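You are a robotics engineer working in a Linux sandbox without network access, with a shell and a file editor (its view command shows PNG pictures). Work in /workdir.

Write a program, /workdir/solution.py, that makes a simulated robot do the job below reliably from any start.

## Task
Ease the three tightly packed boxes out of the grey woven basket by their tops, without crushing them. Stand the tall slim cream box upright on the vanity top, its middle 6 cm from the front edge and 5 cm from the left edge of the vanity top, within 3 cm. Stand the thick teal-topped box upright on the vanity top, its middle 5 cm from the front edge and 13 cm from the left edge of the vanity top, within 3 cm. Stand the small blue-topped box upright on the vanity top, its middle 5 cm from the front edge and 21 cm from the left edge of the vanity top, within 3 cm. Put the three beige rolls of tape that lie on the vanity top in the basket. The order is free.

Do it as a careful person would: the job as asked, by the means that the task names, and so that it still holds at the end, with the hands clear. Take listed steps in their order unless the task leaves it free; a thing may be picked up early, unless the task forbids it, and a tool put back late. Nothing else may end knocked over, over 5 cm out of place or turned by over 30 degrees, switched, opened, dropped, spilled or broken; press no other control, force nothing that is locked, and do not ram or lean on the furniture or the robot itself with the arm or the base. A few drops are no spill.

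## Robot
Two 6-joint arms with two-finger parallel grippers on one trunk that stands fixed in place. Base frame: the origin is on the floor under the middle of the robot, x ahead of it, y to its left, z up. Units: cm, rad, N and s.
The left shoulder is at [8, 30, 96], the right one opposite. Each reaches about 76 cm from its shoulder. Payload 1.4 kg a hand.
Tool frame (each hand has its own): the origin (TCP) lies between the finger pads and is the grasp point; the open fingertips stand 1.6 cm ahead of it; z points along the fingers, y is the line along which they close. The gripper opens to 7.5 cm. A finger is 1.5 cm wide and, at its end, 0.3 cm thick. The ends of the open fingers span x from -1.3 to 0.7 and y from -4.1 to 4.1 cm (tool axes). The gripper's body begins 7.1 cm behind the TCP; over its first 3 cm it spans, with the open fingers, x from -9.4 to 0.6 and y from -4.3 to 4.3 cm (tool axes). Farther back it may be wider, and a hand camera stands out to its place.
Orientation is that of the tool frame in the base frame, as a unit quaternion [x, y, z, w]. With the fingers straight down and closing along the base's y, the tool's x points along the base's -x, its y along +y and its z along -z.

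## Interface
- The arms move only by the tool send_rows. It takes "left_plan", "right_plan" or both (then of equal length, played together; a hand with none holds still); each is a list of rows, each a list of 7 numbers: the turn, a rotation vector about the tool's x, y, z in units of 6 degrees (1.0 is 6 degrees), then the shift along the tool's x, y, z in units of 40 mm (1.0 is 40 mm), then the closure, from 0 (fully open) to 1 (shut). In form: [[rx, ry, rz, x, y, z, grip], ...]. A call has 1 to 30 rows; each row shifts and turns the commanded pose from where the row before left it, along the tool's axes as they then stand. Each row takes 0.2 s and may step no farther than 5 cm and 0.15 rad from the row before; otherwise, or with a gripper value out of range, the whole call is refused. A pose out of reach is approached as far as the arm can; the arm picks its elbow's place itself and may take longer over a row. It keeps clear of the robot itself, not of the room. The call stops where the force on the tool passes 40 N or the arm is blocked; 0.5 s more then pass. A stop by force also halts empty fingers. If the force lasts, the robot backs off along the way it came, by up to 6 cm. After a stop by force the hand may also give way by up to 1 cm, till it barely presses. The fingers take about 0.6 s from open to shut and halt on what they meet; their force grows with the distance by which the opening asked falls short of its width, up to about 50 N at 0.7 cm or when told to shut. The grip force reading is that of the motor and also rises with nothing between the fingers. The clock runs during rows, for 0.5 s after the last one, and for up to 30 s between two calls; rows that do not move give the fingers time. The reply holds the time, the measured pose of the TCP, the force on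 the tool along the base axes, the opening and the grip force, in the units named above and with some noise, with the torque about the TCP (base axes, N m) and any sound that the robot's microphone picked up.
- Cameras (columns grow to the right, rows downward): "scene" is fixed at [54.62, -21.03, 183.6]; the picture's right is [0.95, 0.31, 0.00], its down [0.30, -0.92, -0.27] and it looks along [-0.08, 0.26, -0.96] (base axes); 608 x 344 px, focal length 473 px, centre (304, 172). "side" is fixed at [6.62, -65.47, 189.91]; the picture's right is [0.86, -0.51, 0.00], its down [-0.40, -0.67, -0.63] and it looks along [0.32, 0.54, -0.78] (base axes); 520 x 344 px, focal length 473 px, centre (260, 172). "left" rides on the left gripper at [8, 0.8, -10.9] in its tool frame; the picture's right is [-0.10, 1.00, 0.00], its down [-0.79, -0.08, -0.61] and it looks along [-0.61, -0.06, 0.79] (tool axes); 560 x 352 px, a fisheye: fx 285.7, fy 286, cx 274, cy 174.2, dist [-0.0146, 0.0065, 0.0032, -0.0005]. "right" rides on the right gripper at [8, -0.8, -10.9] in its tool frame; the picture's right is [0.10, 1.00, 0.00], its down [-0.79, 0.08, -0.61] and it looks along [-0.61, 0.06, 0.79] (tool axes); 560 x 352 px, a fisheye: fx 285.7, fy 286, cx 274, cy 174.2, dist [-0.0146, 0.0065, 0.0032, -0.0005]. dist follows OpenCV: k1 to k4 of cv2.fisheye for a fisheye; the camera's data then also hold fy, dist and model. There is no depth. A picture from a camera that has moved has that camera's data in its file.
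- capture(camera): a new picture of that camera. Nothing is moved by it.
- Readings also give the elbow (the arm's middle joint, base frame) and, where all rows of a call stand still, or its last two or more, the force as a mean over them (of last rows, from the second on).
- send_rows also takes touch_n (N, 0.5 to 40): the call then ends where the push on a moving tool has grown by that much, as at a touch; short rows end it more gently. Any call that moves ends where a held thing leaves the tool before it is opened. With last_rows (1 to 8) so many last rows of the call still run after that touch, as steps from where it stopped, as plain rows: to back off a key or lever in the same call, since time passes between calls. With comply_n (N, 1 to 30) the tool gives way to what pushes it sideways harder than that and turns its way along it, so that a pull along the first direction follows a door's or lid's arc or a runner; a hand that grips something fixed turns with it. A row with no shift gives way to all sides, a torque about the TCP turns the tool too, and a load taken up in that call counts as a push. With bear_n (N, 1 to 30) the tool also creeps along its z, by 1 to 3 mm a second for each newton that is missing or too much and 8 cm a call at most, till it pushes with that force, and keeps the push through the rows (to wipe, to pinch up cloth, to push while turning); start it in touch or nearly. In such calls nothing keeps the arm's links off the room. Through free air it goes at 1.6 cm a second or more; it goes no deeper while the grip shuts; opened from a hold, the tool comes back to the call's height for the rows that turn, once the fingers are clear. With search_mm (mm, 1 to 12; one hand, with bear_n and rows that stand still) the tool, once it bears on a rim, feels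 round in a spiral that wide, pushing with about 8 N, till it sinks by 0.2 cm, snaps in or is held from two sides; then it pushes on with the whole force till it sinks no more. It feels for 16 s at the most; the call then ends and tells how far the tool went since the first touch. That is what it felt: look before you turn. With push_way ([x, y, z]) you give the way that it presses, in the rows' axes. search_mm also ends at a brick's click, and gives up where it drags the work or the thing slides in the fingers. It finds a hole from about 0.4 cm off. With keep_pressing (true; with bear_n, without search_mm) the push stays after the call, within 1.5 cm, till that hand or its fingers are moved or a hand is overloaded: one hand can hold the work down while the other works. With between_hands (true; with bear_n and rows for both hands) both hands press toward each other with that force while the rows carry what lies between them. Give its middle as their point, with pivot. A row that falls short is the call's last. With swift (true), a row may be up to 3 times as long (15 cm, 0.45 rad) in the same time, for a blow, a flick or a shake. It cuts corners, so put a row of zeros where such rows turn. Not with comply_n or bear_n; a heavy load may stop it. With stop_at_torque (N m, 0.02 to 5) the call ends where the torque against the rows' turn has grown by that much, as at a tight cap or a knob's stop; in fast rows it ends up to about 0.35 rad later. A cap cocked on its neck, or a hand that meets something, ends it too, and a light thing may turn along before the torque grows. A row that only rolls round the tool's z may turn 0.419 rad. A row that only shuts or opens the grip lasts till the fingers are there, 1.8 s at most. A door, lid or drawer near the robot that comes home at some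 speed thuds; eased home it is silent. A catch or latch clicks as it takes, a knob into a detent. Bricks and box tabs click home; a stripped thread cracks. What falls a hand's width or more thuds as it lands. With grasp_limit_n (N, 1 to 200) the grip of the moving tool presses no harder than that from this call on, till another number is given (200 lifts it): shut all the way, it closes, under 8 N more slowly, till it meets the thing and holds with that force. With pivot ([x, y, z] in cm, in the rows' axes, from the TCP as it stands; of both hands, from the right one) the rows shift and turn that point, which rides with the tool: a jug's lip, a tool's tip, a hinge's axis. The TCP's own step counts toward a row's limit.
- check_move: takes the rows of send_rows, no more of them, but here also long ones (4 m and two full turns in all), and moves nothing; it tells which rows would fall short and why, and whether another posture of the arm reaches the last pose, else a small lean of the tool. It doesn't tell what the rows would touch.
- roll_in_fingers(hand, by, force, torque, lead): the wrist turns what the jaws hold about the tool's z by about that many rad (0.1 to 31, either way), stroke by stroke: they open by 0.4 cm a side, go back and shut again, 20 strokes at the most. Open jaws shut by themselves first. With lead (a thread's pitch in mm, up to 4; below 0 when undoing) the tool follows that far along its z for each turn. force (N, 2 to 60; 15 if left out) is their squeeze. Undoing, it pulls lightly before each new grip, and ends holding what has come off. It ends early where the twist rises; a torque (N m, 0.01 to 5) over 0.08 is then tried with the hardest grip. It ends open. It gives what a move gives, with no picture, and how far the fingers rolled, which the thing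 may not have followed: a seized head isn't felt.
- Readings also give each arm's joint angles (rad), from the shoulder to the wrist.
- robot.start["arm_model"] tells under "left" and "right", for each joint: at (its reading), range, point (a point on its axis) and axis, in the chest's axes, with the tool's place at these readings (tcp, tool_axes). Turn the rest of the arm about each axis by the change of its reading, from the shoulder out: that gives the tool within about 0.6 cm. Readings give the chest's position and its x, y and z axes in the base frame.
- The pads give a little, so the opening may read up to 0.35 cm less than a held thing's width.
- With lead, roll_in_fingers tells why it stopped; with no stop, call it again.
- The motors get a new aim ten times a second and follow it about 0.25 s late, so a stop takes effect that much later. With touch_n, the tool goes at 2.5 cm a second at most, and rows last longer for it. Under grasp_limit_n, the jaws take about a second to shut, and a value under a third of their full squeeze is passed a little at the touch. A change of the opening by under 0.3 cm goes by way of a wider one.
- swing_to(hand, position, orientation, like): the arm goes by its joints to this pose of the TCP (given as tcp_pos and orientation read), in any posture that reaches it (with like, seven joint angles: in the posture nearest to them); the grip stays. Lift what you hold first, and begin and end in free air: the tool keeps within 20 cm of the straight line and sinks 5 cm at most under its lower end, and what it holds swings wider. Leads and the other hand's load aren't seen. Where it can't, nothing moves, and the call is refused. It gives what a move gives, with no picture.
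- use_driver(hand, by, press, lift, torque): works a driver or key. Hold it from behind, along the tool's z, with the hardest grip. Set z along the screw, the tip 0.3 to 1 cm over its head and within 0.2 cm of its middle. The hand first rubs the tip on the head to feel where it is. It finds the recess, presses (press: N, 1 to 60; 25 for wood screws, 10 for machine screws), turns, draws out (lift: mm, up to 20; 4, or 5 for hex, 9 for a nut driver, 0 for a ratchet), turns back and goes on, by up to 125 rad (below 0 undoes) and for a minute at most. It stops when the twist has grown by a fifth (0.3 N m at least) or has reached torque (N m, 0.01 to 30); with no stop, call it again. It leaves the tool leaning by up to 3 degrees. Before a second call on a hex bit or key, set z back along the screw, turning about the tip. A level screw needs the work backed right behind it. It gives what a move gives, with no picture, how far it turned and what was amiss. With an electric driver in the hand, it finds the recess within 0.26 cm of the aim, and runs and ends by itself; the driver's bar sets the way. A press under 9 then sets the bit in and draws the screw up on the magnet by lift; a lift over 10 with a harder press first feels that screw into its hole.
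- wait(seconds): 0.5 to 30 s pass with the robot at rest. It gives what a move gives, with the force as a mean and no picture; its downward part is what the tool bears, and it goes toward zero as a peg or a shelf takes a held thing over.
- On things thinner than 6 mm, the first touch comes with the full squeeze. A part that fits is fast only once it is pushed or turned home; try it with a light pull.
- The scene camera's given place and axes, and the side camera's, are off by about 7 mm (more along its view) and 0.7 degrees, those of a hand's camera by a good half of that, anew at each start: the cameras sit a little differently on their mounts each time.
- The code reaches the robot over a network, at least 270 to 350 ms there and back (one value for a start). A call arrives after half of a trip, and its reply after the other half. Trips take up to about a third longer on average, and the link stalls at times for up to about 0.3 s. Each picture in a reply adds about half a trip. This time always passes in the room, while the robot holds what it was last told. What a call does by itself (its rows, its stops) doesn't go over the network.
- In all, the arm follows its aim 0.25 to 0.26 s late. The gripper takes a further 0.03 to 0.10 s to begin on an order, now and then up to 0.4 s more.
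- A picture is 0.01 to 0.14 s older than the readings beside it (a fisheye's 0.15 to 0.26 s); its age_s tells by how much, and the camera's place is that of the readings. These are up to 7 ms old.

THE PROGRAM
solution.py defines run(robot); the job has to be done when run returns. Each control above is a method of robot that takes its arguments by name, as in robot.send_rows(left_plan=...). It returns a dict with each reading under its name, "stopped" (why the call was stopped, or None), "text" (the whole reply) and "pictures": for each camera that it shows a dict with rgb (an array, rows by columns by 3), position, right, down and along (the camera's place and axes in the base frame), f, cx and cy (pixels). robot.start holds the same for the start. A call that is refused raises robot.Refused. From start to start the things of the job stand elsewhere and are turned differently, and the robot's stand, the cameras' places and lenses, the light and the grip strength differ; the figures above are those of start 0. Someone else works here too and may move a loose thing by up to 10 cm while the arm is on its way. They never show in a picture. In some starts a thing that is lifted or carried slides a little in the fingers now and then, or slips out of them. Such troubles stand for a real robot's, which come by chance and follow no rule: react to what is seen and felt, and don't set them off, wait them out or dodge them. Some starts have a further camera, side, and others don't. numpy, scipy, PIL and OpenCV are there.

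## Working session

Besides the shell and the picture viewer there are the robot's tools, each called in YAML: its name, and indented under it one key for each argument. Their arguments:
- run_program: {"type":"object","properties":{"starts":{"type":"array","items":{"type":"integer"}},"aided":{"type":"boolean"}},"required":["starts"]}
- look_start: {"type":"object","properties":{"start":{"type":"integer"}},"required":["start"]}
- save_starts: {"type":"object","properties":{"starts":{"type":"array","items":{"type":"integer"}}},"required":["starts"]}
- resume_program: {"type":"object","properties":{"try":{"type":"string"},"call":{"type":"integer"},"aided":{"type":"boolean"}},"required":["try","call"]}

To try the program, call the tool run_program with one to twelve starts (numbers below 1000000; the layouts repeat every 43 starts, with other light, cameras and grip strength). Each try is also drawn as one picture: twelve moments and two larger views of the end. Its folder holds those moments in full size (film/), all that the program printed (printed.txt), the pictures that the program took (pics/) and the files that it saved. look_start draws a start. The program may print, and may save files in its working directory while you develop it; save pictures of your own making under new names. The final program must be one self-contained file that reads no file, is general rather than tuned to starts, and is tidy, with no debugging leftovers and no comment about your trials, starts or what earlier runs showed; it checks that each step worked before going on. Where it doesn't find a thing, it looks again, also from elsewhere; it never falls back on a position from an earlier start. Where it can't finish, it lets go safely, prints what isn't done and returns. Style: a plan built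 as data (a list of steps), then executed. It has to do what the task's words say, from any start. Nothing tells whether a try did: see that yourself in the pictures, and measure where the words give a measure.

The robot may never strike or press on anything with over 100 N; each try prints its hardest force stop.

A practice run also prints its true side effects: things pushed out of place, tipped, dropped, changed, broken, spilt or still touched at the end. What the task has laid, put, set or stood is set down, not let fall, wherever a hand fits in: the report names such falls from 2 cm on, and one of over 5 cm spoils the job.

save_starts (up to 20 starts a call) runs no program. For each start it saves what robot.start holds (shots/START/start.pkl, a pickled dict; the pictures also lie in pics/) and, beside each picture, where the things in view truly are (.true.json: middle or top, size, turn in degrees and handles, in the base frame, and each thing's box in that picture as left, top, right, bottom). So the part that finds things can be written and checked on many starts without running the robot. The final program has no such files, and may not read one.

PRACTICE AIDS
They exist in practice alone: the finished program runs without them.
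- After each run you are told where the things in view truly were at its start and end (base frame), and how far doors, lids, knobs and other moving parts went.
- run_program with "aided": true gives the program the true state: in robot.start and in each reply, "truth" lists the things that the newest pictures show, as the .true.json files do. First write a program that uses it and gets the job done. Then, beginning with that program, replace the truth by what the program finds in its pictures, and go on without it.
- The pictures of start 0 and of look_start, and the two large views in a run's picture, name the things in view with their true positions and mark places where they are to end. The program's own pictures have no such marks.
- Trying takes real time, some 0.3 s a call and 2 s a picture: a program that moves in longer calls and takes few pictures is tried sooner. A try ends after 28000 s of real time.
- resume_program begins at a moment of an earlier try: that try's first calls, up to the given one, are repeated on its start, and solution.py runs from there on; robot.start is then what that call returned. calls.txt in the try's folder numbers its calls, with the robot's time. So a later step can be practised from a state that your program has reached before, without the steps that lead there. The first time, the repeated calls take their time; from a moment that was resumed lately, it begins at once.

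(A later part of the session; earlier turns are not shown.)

run_program:
  starts: [1019,1020,1021,1022,1023,1024,1025,1026,1027,1028,1029,1030]

```text
start 1019: the program ran to its end; ended at 351 s after 208 calls; force stops 0; side effects: none; picture: runs/042_start1019/film.png
truly, at the start (base frame, cm): scent refill box middle [72.2, 12.6, 94.5], turned 0.0 degrees; vanity top left end top [71.0, 18.5, 85.0], turned -90.0 degrees; cotton buds box middle [72.2, 17.0, 92.8], turned 0.0 degrees; gauze box middle [72.2, 9.7, 90.3], turned 0.0 degrees; plaster tape roll middle [65.5, 3.9, 85.8], turned -90.0 degrees; woven basket middle [72.2, 13.9, 89.4], turned -90.0 degrees; plaster tape roll middle [59.7, 2.9, 85.8], turned -90.0 degrees; plaster tape roll middle [59.7, -3.1, 85.8], turned -90.0 degrees; hand cream sachet middle [70.0, -55.0, 85.2], turned -90.0 degrees; hand brush middle [50.2, 58.2, 74.8], turned -90.0 degrees; squeezed toothpaste tube middle [61.9, -64.0, 85.9], turned -90.0 degrees; dustpan middle [53.2, 58.2, 73.6], turned -90.0 degrees; candle glass middle [64.8, 45.8, 111.7], turned -90.0 degrees; room spray bottle middle [65.4, 33.3, 117.9], turned -160.0 degrees; squeezed toothpaste tube cap middle [68.8, -64.0, 86.7], turned -90.0 degrees
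truly, at the end (base frame, cm): scent refill box middle [62.3, 25.9, 94.1], turned 13.0 degrees; vanity top left end top [71.0, 18.5, 85.0], turned -90.0 degrees; cotton buds box middle [61.3, 18.1, 92.4], turned 2.0 degrees; gauze box middle [61.8, 10.4, 89.9], turned -1.0 degrees; plaster tape roll middle [74.4, 12.8, 87.8], turned -83.0 degrees; woven basket middle [72.0, 13.9, 89.4], turned -90.0 degrees; plaster tape roll middle [69.5, 13.5, 87.3], turned -110.0 degrees; plaster tape roll middle [72.4, 11.6, 86.2], turned -65.0 degrees; room spray bottle middle [65.4, 33.3, 117.9], turned -160.0 degrees; spray trigger middle [64.5, 35.8, 123.8], turned to -0.0 degrees (shut 0.0, open 22.0); candle glass middle [64.8, 45.8, 111.7], turned -90.0 degrees; squeezed toothpaste tube middle [61.9, -64.0, 85.9], turned -90.0 degrees
truly, parts that move: spray trigger turns from 0 (shut) to 22 (open) degrees: -0 at the start, -0 to -0 on the way, -0 at the end; soap dispenser pump slides from 0 (shut) to 14 (open) mm: -0 at the start, -0 to -0 on the way, -0 at the end; first aid tin lid turns from 0 (shut) to 100 (open) degrees: -0 at the start, -0 to -0 on the way, -0 at the end; heater stop valve turns from 0 (shut) to 90 (open) degrees: 90 at the start, 90 to 90 on the way, 90 at the end; green purge knob turns from 0 (shut) to 90 (open) degrees: 0 at the start, 0 to 0 on the way, 0 at the end; basin tap lever turns from 0 (shut) to 25 (open) degrees: -0 at the start, -0 to -0 on the way, -0 at the end; left vanity door turns from 0 (shut) to 88 (open) degrees: 0 at the start, 0 to 0 on the way, 0 at the end

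start 1020: the program ran to its end; ended at 404 s after 250 calls; force stops 0; side effects: none; picture: runs/042_start1020/film.png
truly, at the start (base frame, cm): scent refill box middle [67.2, 6.2, 94.5], turned 0.0 degrees; vanity top left end top [66.0, 13.5, 85.0], turned -90.0 degrees; cotton buds box middle [67.2, 10.6, 92.8], turned 0.0 degrees; gauze box middle [67.2, 3.3, 90.3], turned 0.0 degrees; plaster tape roll middle [60.5, -2.5, 85.8], turned -90.0 degrees; woven basket middle [67.2, 7.5, 89.4], turned -90.0 degrees; plaster tape roll middle [54.7, -3.5, 85.8], turned -90.0 degrees; plaster tape roll middle [54.8, -12.2, 85.8], turned 87.0 degrees; hand brush middle [45.2, 53.2, 74.8], turned -90.0 degrees; dustpan middle [48.2, 53.2, 73.6], turned -90.0 degrees; candle glass middle [59.8, 40.8, 111.7], turned -90.0 degrees; hand cream sachet middle [65.0, -60.0, 85.2], turned -90.0 degrees; first aid tin middle [56.2, 51.8, 111.1], turned -90.0 degrees; room spray bottle middle [60.4, 28.3, 117.9], turned -160.0 degrees; squeezed toothpaste tube middle [56.9, -69.0, 85.9], turned -90.0 degrees; first aid tin lid middle [56.2, 51.8, 115.5], turned to -0.0 degrees (shut 0.0, open 100.0)
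truly, at the end (base frame, cm): scent refill box middle [57.1, 20.2, 94.1], turned 13.0 degrees; vanity top left end top [66.0, 13.5, 85.0], turned -90.0 degrees; cotton buds box middle [55.8, 12.7, 92.4], turned 4.0 degrees; gauze box middle [56.7, 4.9, 89.9], turned 0.0 degrees; plaster tape roll middle [68.0, 7.5, 88.6], turned -63.0 degrees; woven basket middle [66.0, 8.0, 89.4], turned -90.0 degrees; plaster tape roll middle [68.3, 7.0, 86.2], turned -68.0 degrees; plaster tape roll middle [63.7, 6.8, 87.0], turned 122.0 degrees; candle glass middle [59.8, 40.8, 111.7], turned -90.0 degrees; first aid tin middle [56.2, 51.8, 111.1], turned -90.0 degrees; room spray bottle middle [60.4, 28.3, 117.9], turned -160.0 degrees; first aid tin lid middle [56.2, 51.8, 115.5], turned to -0.0 degrees (shut 0.0, open 100.0); spray trigger middle [59.5, 30.8, 123.8], turned to -0.0 degrees (shut 0.0, open 22.0); hand brush middle [45.2, 53.2, 74.8], turned -90.0 degrees; toothpaste box middle [58.4, 61.4, 113.0], turned -87.0 degrees; eucalyptus lotion bottle middle [66.5, 50.2, 115.9], turned -70.0 degrees
truly, parts that move: first aid tin lid turns from 0 (shut) to 100 (open) degrees: -0 at the start, -0 to -0 on the way, -0 at the end; spray trigger turns from 0 (shut) to 22 (open) degrees: -0 at the start, -0 to -0 on the way, -0 at the end; soap dispenser pump slides from 0 (shut) to 14 (open) mm: -0 at the start, -0 to -0 on the way, -0 at the end; heater stop valve turns from 0 (shut) to 90 (open) degrees: 90 at the start, 90 to 90 on the way, 90 at the end; left vanity door turns from 0 (shut) to 88 (open) degrees: 0 at the start, 0 to 0 on the way, 0 at the end; basin tap lever turns from 0 (shut) to 25 (open) degrees: -0 at the start, -0 to -0 on the way, -0 at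 the end
stand the teal box 5 cm from the front edge and 13 cm from the left edge: the teal has slid down in the fingers
stand the teal box 5 cm from the front edge and 13 cm from the left edge: a move was stopped: stopped in row 7 (left hand): the held thing left the tool; the commanded pose is now the measured one

start 1021: the program ran to its end; ended at 373 s after 213 calls; force stops 0; side effects: none; picture: runs/042_start1021/film.png
truly, at the start (base frame, cm): scent refill box middle [62.2, 6.2, 94.5], turned 0.0 degrees; vanity top left end top [61.0, 13.5, 85.0], turned -90.0 degrees; cotton buds box middle [62.2, 10.6, 92.8], turned 0.0 degrees; gauze box middle [62.2, 3.3, 90.3], turned 0.0 degrees; plaster tape roll middle [55.5, -2.5, 85.8], turned -90.0 degrees; woven basket middle [62.2, 7.5, 89.4], turned -90.0 degrees; plaster tape roll middle [49.7, -3.5, 85.8], turned -90.0 degrees; plaster tape roll middle [49.0, -15.1, 85.8], turned -87.0 degrees; hand brush middle [40.2, 53.2, 74.8], turned -90.0 degrees; dustpan middle [43.2, 53.2, 73.6], turned -90.0 degrees; hand cream sachet middle [60.0, -60.0, 85.2], turned -90.0 degrees; squeezed toothpaste tube middle [51.9, -69.0, 85.9], turned -90.0 degrees; candle glass middle [54.8, 40.8, 111.7], turned -90.0 degrees; squeezed toothpaste tube cap middle [58.8, -69.0, 86.7], turned -90.0 degrees; first aid tin middle [51.2, 51.8, 111.1], turned -90.0 degrees
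truly, at the end (base frame, cm): scent refill box middle [51.7, 20.2, 94.1], turned 14.0 degrees; vanity top left end top [61.0, 13.5, 85.0], turned -90.0 degrees; cotton buds box middle [51.7, 13.0, 92.4], turned 6.0 degrees; gauze box middle [51.8, 5.0, 89.9], turned 0.0 degrees; plaster tape roll middle [63.4, 8.2, 89.4], turned -54.0 degrees; woven basket middle [62.0, 7.7, 89.4], turned -89.0 degrees; plaster tape roll middle [63.5, 7.9, 86.2], turned -66.0 degrees; plaster tape roll middle [63.3, 8.3, 87.8], turned -43.0 degrees; candle glass middle [54.8, 40.8, 111.7], turned -90.0 degrees; room spray bottle middle [55.4, 28.3, 117.9], turned -160.0 degrees; first aid tin middle [51.2, 51.8, 111.1], turned -90.0 degrees; first aid tin lid middle [51.2, 51.8, 115.5], turned to -0.0 degrees (shut 0.0, open 100.0); spray trigger middle [54.5, 30.8, 123.8], turned to -0.0 degrees (shut 0.0, open 22.0); eucalyptus lotion bottle middle [61.5, 50.2, 115.9], turned -70.0 degrees; toothpaste box middle [53.4, 61.4, 113.0], turned -87.0 degrees; hand brush middle [40.2, 53.2, 74.8], turned -90.0 degrees
truly, parts that move: first aid tin lid turns from 0 (shut) to 100 (open) degrees: -0 at the start, -0 to -0 on the way, -0 at the end; spray trigger turns from 0 (shut) to 22 (open) degrees: -0 at the start, -0 to -0 on the way, -0 at the end; soap dispenser pump slides from 0 (shut) to 14 (open) mm: -0 at the start, -0 to -0 on the way, -0 at the end; heater stop valve turns from 0 (shut) to 90 (open) degrees: 90 at the start, 90 to 90 on the way, 90 at the end; left vanity door turns from 0 (shut) to 88 (open) degrees: 0 at the start, 0 to 0 on the way, 0 at the end; basin tap lever turns from 0 (shut) to 25 (open) degrees: -0 at the start, -0 to -0 on the way, -0 at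 the end

start 1022: the program ran to its end; ended at 334 s after 208 calls; force stops 0; side effects: none; picture: runs/042_start1022/film.png
truly, at the start (base frame, cm): scent refill box middle [67.2, 6.2, 94.5], turned 0.0 degrees; vanity top left end top [66.0, 13.5, 85.0], turned -90.0 degrees; cotton buds box middle [67.2, 10.6, 92.8], turned 0.0 degrees; gauze box middle [67.2, 3.3, 90.3], turned 0.0 degrees; plaster tape roll middle [60.5, -2.5, 85.8], turned -90.0 degrees; woven basket middle [67.2, 7.5, 89.4], turned -90.0 degrees; plaster tape roll middle [54.7, -3.5, 85.8], turned -90.0 degrees; plaster tape roll middle [55.6, -10.4, 85.8], turned 80.0 degrees; hand brush middle [45.2, 53.2, 74.8], turned -90.0 degrees; dustpan middle [48.2, 53.2, 73.6], turned -90.0 degrees; candle glass middle [59.8, 40.8, 111.7], turned -90.0 degrees; hand cream sachet middle [65.0, -60.0, 85.2], turned -90.0 degrees; first aid tin middle [56.2, 51.8, 111.1], turned -90.0 degrees; room spray bottle middle [60.4, 28.3, 117.9], turned -160.0 degrees; squeezed toothpaste tube middle [56.9, -69.0, 85.9], turned -90.0 degrees; first aid tin lid middle [56.2, 51.8, 115.5], turned to -0.0 degrees (shut 0.0, open 100.0)
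truly, at the end (base frame, cm): scent refill box middle [57.2, 20.9, 94.1], turned 12.0 degrees; vanity top left end top [66.0, 13.5, 85.0], turned -90.0 degrees; cotton buds box middle [56.6, 13.0, 92.4], turned 2.0 degrees; gauze box middle [56.8, 5.3, 89.9], turned -1.0 degrees; plaster tape roll middle [70.0, 7.2, 89.0], turned -116.0 degrees; woven basket middle [66.9, 7.7, 89.4], turned -90.0 degrees; plaster tape roll middle [66.5, 5.8, 86.2], turned -52.0 degrees; plaster tape roll middle [65.3, 6.1, 87.8], turned 116.0 degrees; room spray bottle middle [60.4, 28.3, 117.9], turned -160.0 degrees; spray trigger middle [59.5, 30.8, 123.8], turned to -0.0 degrees (shut 0.0, open 22.0); candle glass middle [59.8, 40.8, 111.7], turned -90.0 degrees; squeezed toothpaste tube middle [56.9, -69.0, 85.9], turned -90.0 degrees; hand cream sachet middle [65.0, -60.0, 85.2], turned -90.0 degrees
truly, parts that move: first aid tin lid turns from 0 (shut) to 100 (open) degrees: -0 at the start, -0 to -0 on the way, -0 at the end; spray trigger turns from 0 (shut) to 22 (open) degrees: -0 at the start, -0 to -0 on the way, -0 at the end; soap dispenser pump slides from 0 (shut) to 14 (open) mm: -0 at the start, -0 to -0 on the way, -0 at the end; heater stop valve turns from 0 (shut) to 90 (open) degrees: 90 at the start, 90 to 90 on the way, 90 at the end; left vanity door turns from 0 (shut) to 88 (open) degrees: 0 at the start, 0 to 0 on the way, 0 at the end; basin tap lever turns from 0 (shut) to 25 (open) degrees: -0 at the start, -0 to -0 on the way, -0 at the end; basin tap heat collar turns from 45 (shut) to -45 (open) degrees: 0 at the start, 0 to 0 on the way, 0 at the end

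start 1023: the program ran to its end; ended at 332 s after 196 calls; force stops 0; side effects: none; picture: runs/042_start1023/film.png
truly, at the start (base frame, cm): scent refill box middle [67.2, 12.3, 94.5], turned 0.0 degrees; vanity top left end top [66.0, 18.5, 85.0], turned -90.0 degrees; cotton buds box middle [67.2, 16.7, 92.8], turned 0.0 degrees; gauze box middle [67.2, 9.4, 90.3], turned 0.0 degrees; plaster tape roll middle [60.5, 3.6, 85.8], turned -90.0 degrees; woven basket middle [67.2, 13.6, 89.4], turned -90.0 degrees; plaster tape roll middle [54.7, 2.6, 85.8], turned -90.0 degrees; plaster tape roll middle [54.6, -5.9, 85.8], turned -72.0 degrees; hand cream sachet middle [65.0, -55.0, 85.2], turned -90.0 degrees; squeezed toothpaste tube middle [56.9, -64.0, 85.9], turned -90.0 degrees; hand brush middle [45.2, 58.2, 74.8], turned -90.0 degrees; candle glass middle [59.8, 45.8, 111.7], turned -90.0 degrees; dustpan middle [48.2, 58.2, 73.6], turned -90.0 degrees; room spray bottle middle [60.4, 33.3, 117.9], turned -160.0 degrees; squeezed toothpaste tube cap middle [63.8, -64.0, 86.7], turned -90.0 degrees; first aid tin middle [56.2, 56.8, 111.1], turned -90.0 degrees
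truly, at the end (base frame, cm): scent refill box middle [57.5, 25.6, 94.1], turned 12.0 degrees; vanity top left end top [66.0, 18.5, 85.0], turned -90.0 degrees; cotton buds box middle [56.5, 18.2, 92.4], turned 4.0 degrees; gauze box middle [57.0, 10.4, 89.9], turned -1.0 degrees; plaster tape roll middle [69.0, 10.3, 86.2], turned -62.0 degrees; woven basket middle [66.7, 13.7, 89.4], turned -90.0 degrees; plaster tape roll middle [64.8, 11.4, 87.8], turned 39.0 degrees; plaster tape roll middle [68.5, 15.9, 86.2], turned 2.0 degrees; room spray bottle middle [60.4, 33.3, 117.9], turned -160.0 degrees; spray trigger middle [59.5, 35.8, 123.8], turned to -0.0 degrees (shut 0.0, open 22.0); candle glass middle [59.8, 45.8, 111.7], turned -90.0 degrees; squeezed toothpaste tube middle [56.9, -64.0, 85.9], turned -90.0 degrees; hand cream sachet middle [65.0, -55.0, 85.2], turned -90.0 degrees; squeezed toothpaste tube cap middle [63.8, -64.0, 86.7], turned -90.0 degrees
truly, parts that move: first aid tin lid turns from 0 (shut) to 100 (open) degrees: -0 at the start, -0 to -0 on the way, -0 at the end; spray trigger turns from 0 (shut) to 22 (open) degrees: -0 at the start, -0 to -0 on the way, -0 at the end; soap dispenser pump slides from 0 (shut) to 14 (open) mm: -0 at the start, -0 to -0 on the way, -0 at the end; heater stop valve turns from 0 (shut) to 90 (open) degrees: 90 at the start, 90 to 90 on the way, 90 at the end; green purge knob turns from 0 (shut) to 90 (open) degrees: 0 at the start, 0 to 0 on the way, 0 at the end; basin tap lever turns from 0 (shut) to 25 (open) degrees: -0 at the start, -0 to -0 on the way, -0 at the end; left vanity door turns from 0 (shut) to 88 (open) degrees: 0 at the start, 0 to 0 on the way, 0 at the end; basin tap heat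 collar turns from 45 (shut) to -45 (open) degrees: 0 at the start, 0 to 0 on the way, 0 at the end

start 1024: the program ran to its end; ended at 400 s after 237 calls; force stops 0; side effects: none; picture: runs/042_start1024/film.png
truly, at the start (base frame, cm): scent refill box middle [62.2, 2.7, 94.5], turned 0.0 degrees; vanity top left end top [61.0, 8.5, 85.0], turned -90.0 degrees; cotton buds box middle [62.2, 7.1, 92.8], turned 0.0 degrees; gauze box middle [62.2, -0.2, 90.3], turned 0.0 degrees; plaster tape roll middle [55.5, -6.0, 85.8], turned -90.0 degrees; woven basket middle [62.2, 4.0, 89.4], turned -90.0 degrees; plaster tape roll middle [49.7, -7.0, 85.8], turned -90.0 degrees; plaster tape roll middle [49.7, -17.4, 85.8], turned -9.0 degrees; hand brush middle [40.2, 48.2, 74.8], turned -90.0 degrees; dustpan middle [43.2, 48.2, 73.6], turned -90.0 degrees; hand cream sachet middle [60.0, -65.0, 85.2], turned -90.0 degrees; candle glass middle [54.8, 35.8, 111.7], turned -90.0 degrees; first aid tin middle [51.2, 46.8, 111.1], turned -90.0 degrees
truly, at the end (base frame, cm): scent refill box middle [52.4, 15.7, 94.1], turned 12.0 degrees; vanity top left end top [61.0, 8.5, 85.0], turned -90.0 degrees; cotton buds box middle [51.7, 8.2, 92.4], turned 3.0 degrees; gauze box middle [51.7, 0.2, 89.9], turned -1.0 degrees; plaster tape roll middle [63.8, 4.6, 87.8], turned -66.0 degrees; woven basket middle [61.9, 4.4, 89.4], turned -90.0 degrees; plaster tape roll middle [64.4, 6.9, 86.2], turned -25.0 degrees; plaster tape roll middle [61.3, 2.3, 86.2], turned 53.0 degrees; candle glass middle [54.8, 35.8, 111.7], turned -90.0 degrees; first aid tin middle [51.2, 46.8, 111.1], turned -90.0 degrees; room spray bottle middle [55.4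, 23.3, 117.9], turned -160.0 degrees; first aid tin lid middle [51.2, 46.8, 115.5], turned to -0.0 degrees (shut 0.0, open 100.0); spray trigger middle [54.5, 25.8, 123.8], turned to -0.0 degrees (shut 0.0, open 22.0); toothpaste box middle [53.4, 56.4, 113.0], turned -87.0 degrees; eucalyptus lotion bottle middle [61.5, 45.2, 115.9], turned -70.0 degrees; hand brush middle [40.2, 48.2, 74.8], turned -90.0 degrees
truly, parts that move: first aid tin lid turns from 0 (shut) to 100 (open) degrees: -0 at the start, -0 to -0 on the way, -0 at the end; spray trigger turns from 0 (shut) to 22 (open) degrees: -0 at the start, -0 to -0 on the way, -0 at the end; soap dispenser pump slides from 0 (shut) to 14 (open) mm: -0 at the start, -0 to -0 on the way, -0 at the end; heater stop valve turns from 0 (shut) to 90 (open) degrees: 90 at the start, 90 to 90 on the way, 90 at the end
stand the cream box 6 cm from the front edge and 5 cm from the left edge: a move was stopped: stopped in row 7 (left hand): the held thing left the tool; the commanded pose is now the measured one

start 1025: the program ran to its end; ended at 329 s after 204 calls; force stops 0; side effects: none; picture: runs/042_start1025/film.png
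truly, at the start (base frame, cm): scent refill box middle [67.2, 7.0, 94.5], turned 0.0 degrees; vanity top left end top [66.0, 13.5, 85.0], turned -90.0 degrees; cotton buds box middle [67.2, 11.4, 92.8], turned 0.0 degrees; gauze box middle [67.2, 4.1, 90.3], turned 0.0 degrees; plaster tape roll middle [60.5, -1.7, 85.8], turned -90.0 degrees; woven basket middle [67.2, 8.3, 89.4], turned -90.0 degrees; plaster tape roll middle [54.7, -2.7, 85.8], turned -90.0 degrees; plaster tape roll middle [54.4, -9.9, 85.8], turned -4.0 degrees; hand brush middle [45.2, 53.2, 74.8], turned -90.0 degrees; dustpan middle [48.2, 53.2, 73.6], turned -90.0 degrees; candle glass middle [59.8, 40.8, 111.7], turned -90.0 degrees; hand cream sachet middle [65.0, -60.0, 85.2], turned -90.0 degrees; first aid tin middle [56.2, 51.8, 111.1], turned -90.0 degrees; room spray bottle middle [60.4, 28.3, 117.9], turned -160.0 degrees; squeezed toothpaste tube middle [56.9, -69.0, 85.9], turned -90.0 degrees; first aid tin lid middle [56.2, 51.8, 115.5], turned to -0.0 degrees (shut 0.0, open 100.0)
truly, at the end (base frame, cm): scent refill box middle [57.8, 20.6, 94.1], turned 12.0 degrees; vanity top left end top [66.0, 13.5, 85.0], turned -90.0 degrees; cotton buds box middle [56.8, 13.3, 92.4], turned 4.0 degrees; gauze box middle [57.2, 5.0, 89.9], turned -2.0 degrees; plaster tape roll middle [69.3, 7.1, 87.8], turned -69.0 degrees; woven basket middle [66.8, 8.4, 89.4], turned -90.0 degrees; plaster tape roll middle [64.3, 6.8, 87.8], turned -55.0 degrees; plaster tape roll middle [68.3, 7.9, 86.2], turned 89.0 degrees; room spray bottle middle [60.4, 28.3, 117.9], turned -160.0 degrees; spray trigger middle [59.5, 30.8, 123.8], turned to -0.0 degrees (shut 0.0, open 22.0); candle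 glass middle [59.8, 40.8, 111.7], turned -90.0 degrees; squeezed toothpaste tube middle [56.9, -69.0, 85.9], turned -90.0 degrees; hand cream sachet middle [65.0, -60.0, 85.2], turned -90.0 degrees
truly, parts that move: first aid tin lid turns from 0 (shut) to 100 (open) degrees: -0 at the start, -0 to -0 on the way, -0 at the end; spray trigger turns from 0 (shut) to 22 (open) degrees: -0 at the start, -0 to -0 on the way, -0 at the end; soap dispenser pump slides from 0 (shut) to 14 (open) mm: -0 at the start, -0 to -0 on the way, -0 at the end; heater stop valve turns from 0 (shut) to 90 (open) degrees: 90 at the start, 90 to 90 on the way, 90 at the end; basin tap lever turns from 0 (shut) to 25 (open) degrees: -0 at the start, -0 to -0 on the way, -0 at the end; left vanity door turns from 0 (shut) to 88 (open) degrees: 0 at the start, 0 to 0 on the way, 0 at the end; basin tap heat collar turns from 45 (shut) to -45 (open) degrees: 0 at the start, 0 to 0 on the way, 0 at the end

start 1026: the program ran to its end; ended at 327 s after 199 calls; force stops 0; side effects: none; picture: runs/042_start1026/film.png
truly, at the start (base frame, cm): scent refill box middle [62.2, 7.5, 94.5], turned 0.0 degrees; vanity top left end top [61.0, 13.5, 85.0], turned -90.0 degrees; cotton buds box middle [62.2, 11.9, 92.8], turned 0.0 degrees; gauze box middle [62.2, 4.6, 90.3], turned 0.0 degrees; plaster tape roll middle [55.5, -1.2, 85.8], turned -90.0 degrees; woven basket middle [62.2, 8.8, 89.4], turned -90.0 degrees; plaster tape roll middle [49.7, -2.2, 85.8], turned -90.0 degrees; plaster tape roll middle [49.7, -8.2, 85.8], turned -90.0 degrees; hand brush middle [40.2, 53.2, 74.8], turned -90.0 degrees; dustpan middle [43.2, 53.2, 73.6], turned -90.0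 degrees; hand cream sachet middle [60.0, -60.0, 85.2], turned -90.0 degrees; squeezed toothpaste tube middle [51.9, -69.0, 85.9], turned -90.0 degrees; candle glass middle [54.8, 40.8, 111.7], turned -90.0 degrees; squeezed toothpaste tube cap middle [58.8, -69.0, 86.7], turned -90.0 degrees; first aid tin middle [51.2, 51.8, 111.1], turned -90.0 degrees
truly, at the end (base frame, cm): scent refill box middle [51.8, 19.9, 94.1], turned 14.0 degrees; vanity top left end top [61.0, 13.5, 85.0], turned -90.0 degrees; cotton buds box middle [51.2, 12.8, 92.4], turned 6.0 degrees; gauze box middle [51.8, 4.8, 89.9], turned 1.0 degrees; plaster tape roll middle [60.3, 6.1, 86.2], turned -50.0 degrees; woven basket middle [61.7, 8.9, 89.4], turned -90.0 degrees; plaster tape roll middle [59.3, 12.3, 87.8], turned 116.0 degrees; plaster tape roll middle [64.5, 8.7, 87.8], turned 50.0 degrees; room spray bottle middle [55.4, 28.3, 117.9], turned -160.0 degrees; spray trigger middle [54.5, 30.8, 123.8], turned to -0.0 degrees (shut 0.0, open 22.0); squeezed toothpaste tube middle [51.9, -69.0, 85.9], turned -90.0 degrees; hand cream sachet middle [60.0, -60.0, 85.2], turned -90.0 degrees; candle glass middle [54.8, 40.8, 111.7], turned -90.0 degrees; squeezed toothpaste tube cap middle [58.8, -69.0, 86.7], turned -90.0 degrees
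truly, parts that move: first aid tin lid turns from 0 (shut) to 100 (open) degrees: -0 at the start, -0 to -0 on the way, -0 at the end; spray trigger turns from 0 (shut) to 22 (open) degrees: -0 at the start, -0 to -0 on the way, -0 at the end; soap dispenser pump slides from 0 (shut) to 14 (open) mm: -0 at the start, -0 to -0 on the way, -0 at the end; basin tap lever turns from 0 (shut) to 25 (open) degrees: -0 at the start, -0 to -0 on the way, -0 at the end; left vanity door turns from 0 (shut) to 88 (open) degrees: 0 at the start, 0 to 0 on the way, 0 at the end

start 1027: the program ran to its end; ended at 341 s after 204 calls; force stops 0; side effects: none; picture: runs/042_start1027/film.png
truly, at the start (base frame, cm): scent refill box middle [67.2, 6.2, 94.5], turned 0.0 degrees; vanity top left end top [66.0, 13.5, 85.0], turned -90.0 degrees; cotton buds box middle [67.2, 10.6, 92.8], turned 0.0 degrees; gauze box middle [67.2, 3.3, 90.3], turned 0.0 degrees; plaster tape roll middle [60.5, -2.5, 85.8], turned -90.0 degrees; woven basket middle [67.2, 7.5, 89.4], turned -90.0 degrees; plaster tape roll middle [54.7, -3.5, 85.8], turned -90.0 degrees; plaster tape roll middle [54.6, -11.8, 85.8], turned 80.0 degrees; hand brush middle [45.2, 53.2, 74.8], turned -90.0 degrees; dustpan middle [48.2, 53.2, 73.6], turned -90.0 degrees; candle glass middle [59.8, 40.8, 111.7], turned -90.0 degrees; hand cream sachet middle [65.0, -60.0, 85.2], turned -90.0 degrees; first aid tin middle [56.2, 51.8, 111.1], turned -90.0 degrees; room spray bottle middle [60.4, 28.3, 117.9], turned -160.0 degrees; squeezed toothpaste tube middle [56.9, -69.0, 85.9], turned -90.0 degrees
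truly, at the end (base frame, cm): scent refill box middle [57.2, 20.1, 94.1], turned 13.0 degrees; vanity top left end top [66.0, 13.5, 85.0], turned -90.0 degrees; cotton buds box middle [56.7, 13.0, 92.4], turned 5.0 degrees; gauze box middle [57.1, 5.0, 89.9], turned 1.0 degrees; plaster tape roll middle [66.5, 5.7, 87.8], turned -68.0 degrees; woven basket middle [66.9, 7.6, 89.4], turned -90.0 degrees; plaster tape roll middle [70.4, 6.8, 87.8], turned -79.0 degrees; plaster tape roll middle [65.8, 6.4, 86.2], turned 126.0 degrees; candle glass middle [59.8, 40.8, 111.7], turned -90.0 degrees; room spray bottle middle [60.4, 28.3, 117.9], turned -160.0 degrees; first aid tin middle [56.2, 51.8, 111.1], turned -90.0 degrees; first aid tin lid middle [56.2, 51.8, 115.5], turned to -0.0 degrees (shut 0.0, open 100.0); spray trigger middle [59.5, 30.8, 123.8], turned to -0.0 degrees (shut 0.0, open 22.0); hand brush middle [45.2, 53.2, 74.8], turned -90.0 degrees
truly, parts that move: spray trigger turns from 0 (shut) to 22 (open) degrees: -0 at the start, -0 to -0 on the way, -0 at the end; soap dispenser pump slides from 0 (shut) to 14 (open) mm: -0 at the start, -0 to -0 on the way, -0 at the end; heater stop valve turns from 0 (shut) to 90 (open) degrees: 90 at the start, 90 to 90 on the way, 90 at the end; green purge knob turns from 0 (shut) to 90 (open) degrees: 0 at the start, 0 to 0 on the way, 0 at the end; first aid tin lid turns from 0 (shut) to 100 (open) degrees: -0 at the start, -0 to -0 on the way, -0 at the end; basin tap lever turns from 0 (shut) to 25 (open) degrees: -0 at the start, -0 to -0 on the way, -0 at the end; left vanity door turns from 0 (shut) to 88 (open) degrees: 0 at the start, 0 to 0 on the way, 0 at the end; basin tap heat collar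 turns from 45 (shut) to -45 (open) degrees: 0 at the start, 0 to 0 on the way, 0 at the end

start 1028: the program ran to its end; ended at 343 s after 208 calls; force stops 0; side effects: none; picture: runs/042_start1028/film.png
truly, at the start (base frame, cm): scent refill box middle [67.2, 11.2, 94.5], turned 0.0 degrees; vanity top left end top [66.0, 18.5, 85.0], turned -90.0 degrees; cotton buds box middle [67.2, 15.6, 92.8], turned 0.0 degrees; gauze box middle [67.2, 8.3, 90.3], turned 0.0 degrees; plaster tape roll middle [60.5, 2.5, 85.8], turned -90.0 degrees; woven basket middle [67.2, 12.5, 89.4], turned -90.0 degrees; plaster tape roll middle [54.7, 1.5, 85.8], turned -90.0 degrees; plaster tape roll middle [54.6, -7.4, 85.8], turned -162.0 degrees; hand cream sachet middle [65.0, -55.0, 85.2], turned -90.0 degrees; squeezed toothpaste tube middle [56.9, -64.0, 85.9], turned -90.0 degrees; hand brush middle [45.2, 58.2, 74.8], turned -90.0 degrees; candle glass middle [59.8, 45.8, 111.7], turned -90.0 degrees; room spray bottle middle [60.4, 33.3, 117.9], turned -160.0 degrees; dustpan middle [48.2, 58.2, 73.6], turned -90.0 degrees; squeezed toothpaste tube cap middle [63.8, -64.0, 86.7], turned -90.0 degrees; first aid tin middle [56.2, 56.8, 111.1], turned -90.0 degrees
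truly, at the end (base frame, cm): scent refill box middle [57.6, 25.4, 94.1], turned 13.0 degrees; vanity top left end top [66.0, 18.5, 85.0], turned -90.0 degrees; cotton buds box middle [56.6, 18.0, 92.4], turned 5.0 degrees; gauze box middle [57.0, 10.2, 89.9], turned -1.0 degrees; plaster tape roll middle [68.6, 8.7, 87.8], turned -129.0 degrees; woven basket middle [66.7, 12.3, 89.4], turned -90.0 degrees; plaster tape roll middle [64.4, 10.3, 86.2], turned -74.0 degrees; plaster tape roll middle [68.1, 13.8, 86.2], turned -164.0 degrees; room spray bottle middle [60.4, 33.3, 117.9], turned -160.0 degrees; spray trigger middle [59.5, 35.8, 123.8], turned to -0.0 degrees (shut 0.0, open 22.0); squeezed toothpaste tube middle [56.9, -64.0, 85.9], turned -90.0 degrees; candle glass middle [59.8, 45.8, 111.7], turned -90.0 degrees; hand cream sachet middle [65.0, -55.0, 85.2], turned -90.0 degrees; squeezed toothpaste tube cap middle [63.8, -64.0, 86.7], turned -90.0 degrees
truly, parts that move: spray trigger turns from 0 (shut) to 22 (open) degrees: -0 at the start, -0 to -0 on the way, -0 at the end; first aid tin lid turns from 0 (shut) to 100 (open) degrees: -0 at the start, -0 to -0 on the way, -0 at the end; soap dispenser pump slides from 0 (shut) to 14 (open) mm: -0 at the start, -0 to -0 on the way, -0 at the end; heater stop valve turns from 0 (shut) to 90 (open) degrees: 90 at the start, 90 to 90 on the way, 90 at the end; left vanity door turns from 0 (shut) to 88 (open) degrees: 0 at the start, 0 to 0 on the way, 0 at the end; basin tap lever turns from 0 (shut) to 25 (open) degrees: -0 at the start, -0 to -0 on the way, -0 at the end; basin tap heat collar turns from 45 (shut) to -45 (open) degrees: 0 at the start, 0 to 0 on the way, 0 at the end

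start 1029: the program ran to its end; ended at 331 s after 201 calls; force stops 0; side effects: none; picture: runs/042_start1029/film.png
truly, at the start (base frame, cm): scent refill box middle [67.2, 11.2, 94.5], turned 0.0 degrees; vanity top left end top [66.0, 18.5, 85.0], turned -90.0 degrees; cotton buds box middle [67.2, 15.6, 92.8], turned 0.0 degrees; gauze box middle [67.2, 8.3, 90.3], turned 0.0 degrees; plaster tape roll middle [60.5, 2.5, 85.8], turned -90.0 degrees; woven basket middle [67.2, 12.5, 89.4], turned -90.0 degrees; plaster tape roll middle [54.7, 1.5, 85.8], turned -90.0 degrees; plaster tape roll middle [55.5, -6.4, 85.8], turned 95.0 degrees; hand cream sachet middle [65.0, -55.0, 85.2], turned -90.0 degrees; squeezed toothpaste tube middle [56.9, -64.0, 85.9], turned -90.0 degrees; hand brush middle [45.2, 58.2, 74.8], turned -90.0 degrees; candle glass middle [59.8, 45.8, 111.7], turned -90.0 degrees; dustpan middle [48.2, 58.2, 73.6], turned -90.0 degrees; room spray bottle middle [60.4, 33.3, 117.9], turned -160.0 degrees; squeezed toothpaste tube cap middle [63.8, -64.0, 86.7], turned -90.0 degrees; first aid tin middle [56.2, 56.8, 111.1], turned -90.0 degrees
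truly, at the end (base frame, cm): scent refill box middle [57.5, 25.5, 94.1], turned 13.0 degrees; vanity top left end top [66.0, 18.5, 85.0], turned -90.0 degrees; cotton buds box middle [56.5, 17.9, 92.4], turned 3.0 degrees; gauze box middle [57.0, 10.3, 89.9], turned -1.0 degrees; plaster tape roll middle [69.4, 10.5, 87.8], turned -114.0 degrees; woven basket middle [66.8, 12.6, 89.4], turned -90.0 degrees; plaster tape roll middle [65.2, 10.8, 86.2], turned -58.0 degrees; plaster tape roll middle [69.2, 15.7, 86.2], turned 112.0 degrees; room spray bottle middle [60.4, 33.3, 117.9], turned -160.0 degrees; spray trigger middle [59.5, 35.8, 123.8], turned to -0.0 degrees (shut 0.0, open 22.0); squeezed toothpaste tube middle [56.9, -64.0, 85.9], turned -90.0 degrees; candle glass middle [59.8, 45.8, 111.7], turned -90.0 degrees; hand cream sachet middle [65.0, -55.0, 85.2], turned -90.0 degrees
truly, parts that move: first aid tin lid turns from 0 (shut) to 100 (open) degrees: -0 at the start, -0 to -0 on the way, -0 at the end; spray trigger turns from 0 (shut) to 22 (open) degrees: -0 at the start, -0 to -0 on the way, -0 at the end; soap dispenser pump slides from 0 (shut) to 14 (open) mm: -0 at the start, -0 to -0 on the way, -0 at the end; heater stop valve turns from 0 (shut) to 90 (open) degrees: 90 at the start, 90 to 90 on the way, 90 at the end; left vanity door turns from 0 (shut) to 88 (open) degrees: 0 at the start, 0 to 0 on the way, 0 at the end; basin tap lever turns from 0 (shut) to 25 (open) degrees: -0 at the start, -0 to -0 on the way, -0 at the end; basin tap heat collar turns from 45 (shut) to -45 (open) degrees: 0 at the start, 0 to 0 on the way, 0 at the end

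start 1030: the program ran to its end; ended at 351 s after 203 calls; force stops 0; side effects: none; picture: runs/042_start1030/film.png
truly, at the start (base frame, cm): scent refill box middle [67.2, 2.7, 94.5], turned 0.0 degrees; vanity top left end top [66.0, 8.5, 85.0], turned -90.0 degrees; cotton buds box middle [67.2, 7.1, 92.8], turned 0.0 degrees; gauze box middle [67.2, -0.2, 90.3], turned 0.0 degrees; plaster tape roll middle [60.5, -6.0, 85.8], turned -90.0 degrees; woven basket middle [67.2, 4.0, 89.4], turned -90.0 degrees; plaster tape roll middle [54.7, -7.0, 85.8], turned -90.0 degrees; plaster tape roll middle [54.7, -13.0, 85.8], turned -90.0 degrees; hand brush middle [45.2, 48.2, 74.8], turned -90.0 degrees; dustpan middle [48.2, 48.2, 73.6], turned -90.0 degrees; candle glass middle [59.8, 35.8, 111.7], turned -90.0 degrees; first aid tin middle [56.2, 46.8, 111.1], turned -90.0 degrees; first aid tin lid middle [56.2, 46.8, 115.5], turned to -0.0 degrees (shut 0.0, open 100.0); room spray bottle middle [60.4, 23.3, 117.9], turned -160.0 degrees; hand cream sachet middle [65.0, -65.0, 85.2], turned -90.0 degrees
truly, at the end (base frame, cm): scent refill box middle [57.2, 15.9, 94.1], turned 12.0 degrees; vanity top left end top [66.0, 8.5, 85.0], turned -90.0 degrees; cotton buds box middle [56.7, 8.4, 92.4], turned 2.0 degrees; gauze box middle [56.7, 0.5, 89.9], turned -1.0 degrees; plaster tape roll middle [69.2, 5.0, 87.8], turned -77.0 degrees; woven basket middle [66.8, 4.1, 89.4], turned -91.0 degrees; plaster tape roll middle [65.0, 1.4, 87.1], turned -89.0 degrees; plaster tape roll middle [69.0, 3.7, 86.2], turned -101.0 degrees; candle glass middle [59.8, 35.8, 111.7], turned -90.0 degrees; first aid tin middle [56.2,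 46.8, 111.1], turned -90.0 degrees; room spray bottle middle [60.4, 23.3, 117.9], turned -160.0 degrees; first aid tin lid middle [56.2, 46.8, 115.5], turned to -0.0 degrees (shut 0.0, open 100.0); spray trigger middle [59.5, 25.8, 123.8], turned to -0.0 degrees (shut 0.0, open 22.0); toothpaste box middle [58.4, 56.4, 113.0], turned -87.0 degrees; eucalyptus lotion bottle middle [66.5, 45.2, 115.9], turned -70.0 degrees; hand brush middle [45.2, 48.2, 74.8], turned -90.0 degrees
truly, parts that move: first aid tin lid turns from 0 (shut) to 100 (open) degrees: -0 at the start, -0 to -0 on the way, -0 at the end; spray trigger turns from 0 (shut) to 22 (open) degrees: -0 at the start, -0 to -0 on the way, -0 at the end; soap dispenser pump slides from 0 (shut) to 14 (open) mm: -0 at the start, -0 to -0 on the way, -0 at the end; green purge knob turns from 0 (shut) to 90 (open) degrees: 0 at the start, 0 to 0 on the way, 0 at the end; basin tap lever turns from 0 (shut) to 25 (open) degrees: -0 at the start, -0 to -0 on the way, -0 at the end; left vanity door turns from 0 (shut) to 88 (open) degrees: 0 at the start, 0 to 0 on the way, 0 at the end
```

```bash
cd /workdir; cat > /tmp/score.py <<'EOF'
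import numpy as np
# start: vanity xy, cream, teal, blue, basket xy, rolls xyz (true end places from the replies)
D={
1007:((71,18.5),(62.5,25.8),(61.5,18.3),(61.5,10.5),(71.6,14.2),[(73.6,12.3,88.7),(69.3,11.5,87.1),(73.2,13.2,86.2)]),
1008:((66,8.5),(57,15.5),(56.5,7.8),(56.4,.2),(67,2.7),[(68.5,2.7,89.4),(67.7,2.6,87.8),(68.6,2.3,86.2)]),
1009:((66,18.5),(57.5,25.7),(56.4,18.1),(56.9,10.4),(66.8,12.6),[(69.2,15.6,87.1),(68.7,11.3,86.2),(64.4,10.3,87.1)]),
1010:((66,8.5),(56.9,15.3),(56.3,7.8),(56.7,0),(66.7,2.9),[(69.2,3,87.9),(67.2,3.6,86.2),(64.4,.4,87.1)]),
1011:((61,13.5),(51.9,20.6),(51.5,13.1),(51.4,4.9),(62,7.6),[(58.8,4.1,87.8),(63.3,8.1,86.2),(62.7,7.2,87.8)]),
1012:((66,18.5),(57.4,26.2),(56.9,18.5),(56.7,10.6),(66.9,13.9),[(69.4,11.5,87.8),(68.7,16.9,87.2),(68.3,13,86.2)]),
1013:((66,3.5),(56.7,10.7),(56.4,3),(56.2,-4.8),(67,-1.2),[(68,-1.1,89.4),(66.7,-1.7,87.8),(68,-.7,86.2)]),
1014:((61,13.5),(52.3,20.8),(51.7,13.2),(52.1,5.3),(61.7,8.7),[(61.3,8.2,87.3),(59.5,5.4,86.2),(64.6,8.5,87.8)]),
1015:((66,13.5),(57.3,20.1),(56.7,12.5),(57.2,4.9),(66.9,7.7),[(70.7,4.9,87.8),(66.4,6.5,86.2),(66.4,5.9,87.8)]),
1016:((66,8.5),(56.8,15.4),(56.7,8.2),(56.2,.2),(66.8,3.9),[(68.1,3.7,89.4),(66.9,3.5,87.8),(67.3,3.9,86.2)]),
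1017:((66,8.5),(57,15.5),(56.5,8),(56.3,0),(66.7,4.6),[(64.4,1.4,87.8),(65.7,2.2,86.2),(69.7,4.4,87.8)]),
1018:((66,13.5),(57.2,20.4),(56.6,12.7),(57.1,5.1),(66.7,7.7),[(69,6.3,87.8),(65,10.5,87),(67.7,6.4,86.2)]),
1019:((71,18.5),(62.3,25.9),(61.3,18.1),(61.8,10.4),(72,13.9),[(74.4,12.8,87.8),(69.5,13.5,87.3),(72.4,11.6,86.2)]),
1020:((66,13.5),(57.1,20.2),(55.8,12.7),(56.7,4.9),(66,8),[(68,7.5,88.6),(68.3,7,86.2),(63.7,6.8,87)]),
1021:((61,13.5),(51.7,20.2),(51.7,13),(51.8,5),(62,7.7),[(63.4,8.2,89.4),(63.5,7.9,86.2),(63.3,8.3,87.8)]),
1022:((66,13.5),(57.2,20.9),(56.6,13),(56.8,5.3),(66.9,7.7),[(70,7.2,89),(66.5,5.8,86.2),(65.3,6.1,87.8)]),
1023:((66,18.5),(57.5,25.6),(56.5,18.2),(57,10.4),(66.7,13.7),[(69,10.3,86.2),(64.8,11.4,87.8),(68.5,15.9,86.2)]),
1024:((61,8.5),(52.4,15.7),(51.7,8.2),(51.7,.2),(61.9,4.4),[(63.8,4.6,87.8),(64.4,6.9,86.2),(61.3,2.3,86.2)]),
1025:((66,13.5),(57.8,20.6),(56.8,13.3),(57.2,5),(66.8,8.4),[(69.3,7.1,87.8),(64.3,6.8,87.8),(68.3,7.9,86.2)]),
1026:((61,13.5),(51.8,19.9),(51.2,12.8),(51.8,4.8),(61.7,8.9),[(60.3,6.1,86.2),(59.3,12.3,87.8),(64.5,8.7,87.8)]),
1027:((66,13.5),(57.2,20.1),(56.7,13),(57.1,5),(66.9,7.6),[(66.5,5.7,87.8),(70.4,6.8,87.8),(65.8,6.4,86.2)]),
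1028:((66,18.5),(57.6,25.4),(56.6,18),(57,10.2),(66.7,12.3),[(68.6,8.7,87.8),(64.4,10.3,86.2),(68.1,13.8,86.2)]),
1029:((66,18.5),(57.5,25.5),(56.5,17.9),(57,10.3),(66.8,12.6),[(69.4,10.5,87.8),(65.2,10.8,86.2),(69.2,15.7,86.2)]),
1030:((66,8.5),(57.2,15.9),(56.7,8.4),(56.7,.5),(66.8,4.1),[(69.2,5,87.8),(65,1.4,87.1),(69,3.7,86.2)])}
w=0
for s,(v,c,t,b,k,rs) in D.items():
    F,L=v[0]-14,v[1]+11.5
    e=[np.hypot(p[0]-F-f,p[1]-L+l) for p,f,l in ((c,6,5),(t,5,13),(b,5,21))]; w=max(w,*e)
    print(s,np.round(e,1),all(abs(r[0]-k[0])<5 and abs(r[1]-k[1])<6 and r[2]<91 for r in rs))
print('worst',w)
EOF
python /tmp/score.py
```

```text
1007 [0.9 1.4 1.6] True
1008 [1.1 0.9 1.3] True
1009 [0.9 1.3 1.4] True
1010 [1.1 1.1 1. ] True
1011 [1.3 1.2 1.1] True
1012 [1.3 1.5 1.6] True
1013 [1.5 1.2 1.4] True
1014 [1.1 1.2 1.3] True
1015 [0.7 0.6 0.9] True
1016 [1.3 1.2 1.4] True
1017 [1.1 1.1 1.2] True
1018 [0.9 0.8 1.1] True
1019 [1.1 1.3 1.4] True
1020 [0.9 1.4 0.9] True
1021 [1.3 1.  1. ] True
1022 [1.2 1.1 1.3] True
1023 [0.8 1.3 1.4] True
1024 [0.9 1.2 1.2] True
1025 [0.6 1.3 1. ] True
1026 [1.2 1.1 0.8] True
1027 [0.8 1.  1. ] True
1028 [0.6 1.1 1.2] True
1029 [0.7 1.  1.3] True
1030 [1.2 1.4 1.5] True
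worst 1.6278820596099715
```

View /workdir/runs/042_start1020/film.png

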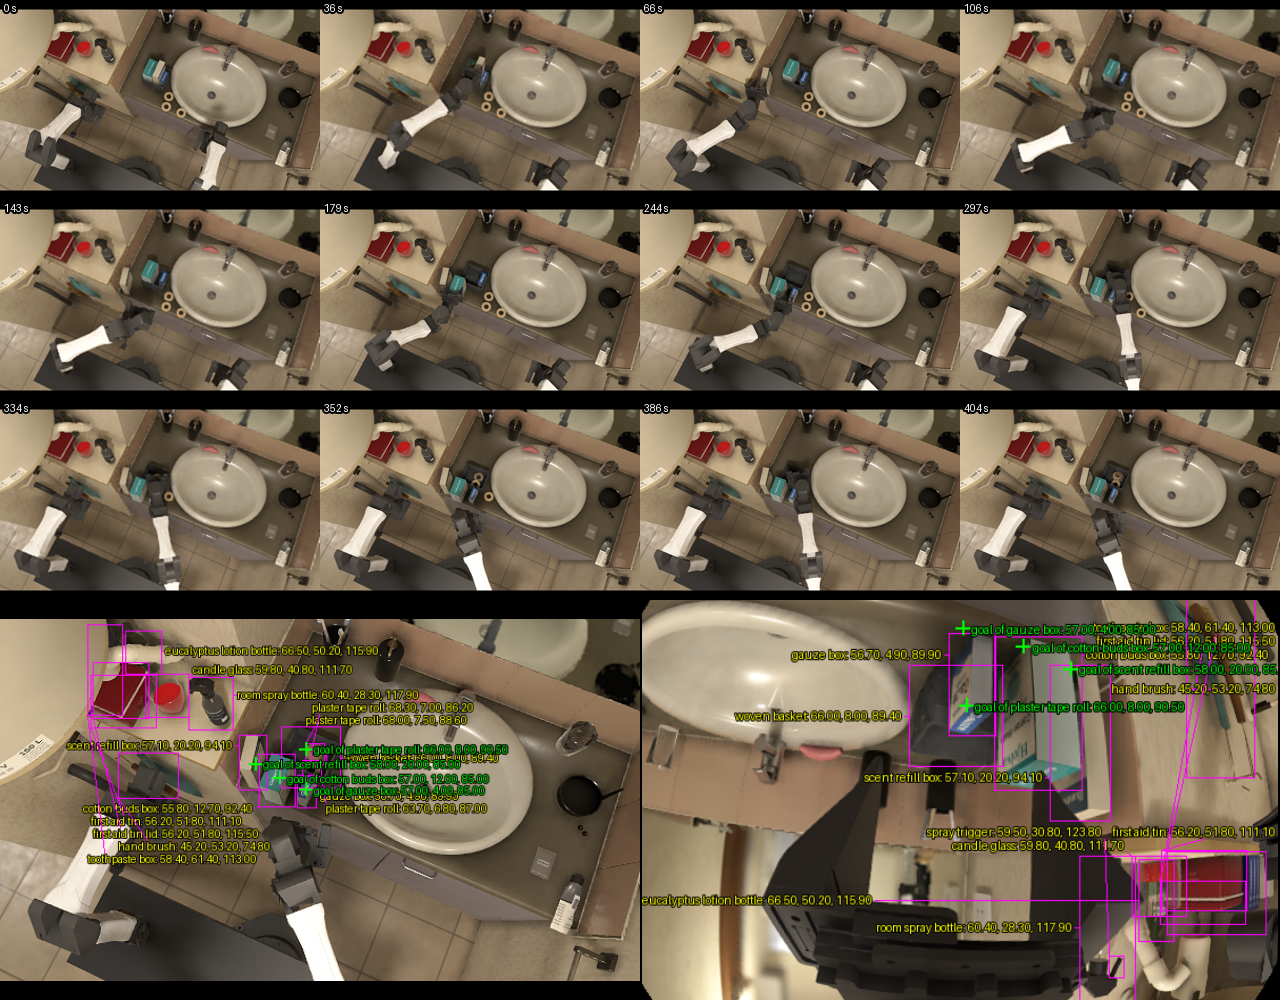

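```bash
cd /workdir; grep -n -i -E "open\(|pickle|truth|import |debug|trial|start [0-9]|earlier run|sleep" solution.py; grep -n "print(" solution.py; grep -n "#" solution.py | grep -v -- "-----" | cut -c1-140 | wc -l; cmp solution.py bak/solution8.py && echo same
```

```text
8:import contextlib
9:import copy
10:import itertools
11:from typing import NamedTuple
13:import cv2
14:import numpy as np
15:from scipy.spatial.transform import Rotation
1824:            print("while recovering:", trouble)
1844:            print(f"{step or 'last look'}: {trouble}")
1854:        print("giving up:", trouble)
1857:            print("not done:", step)
40
same
```

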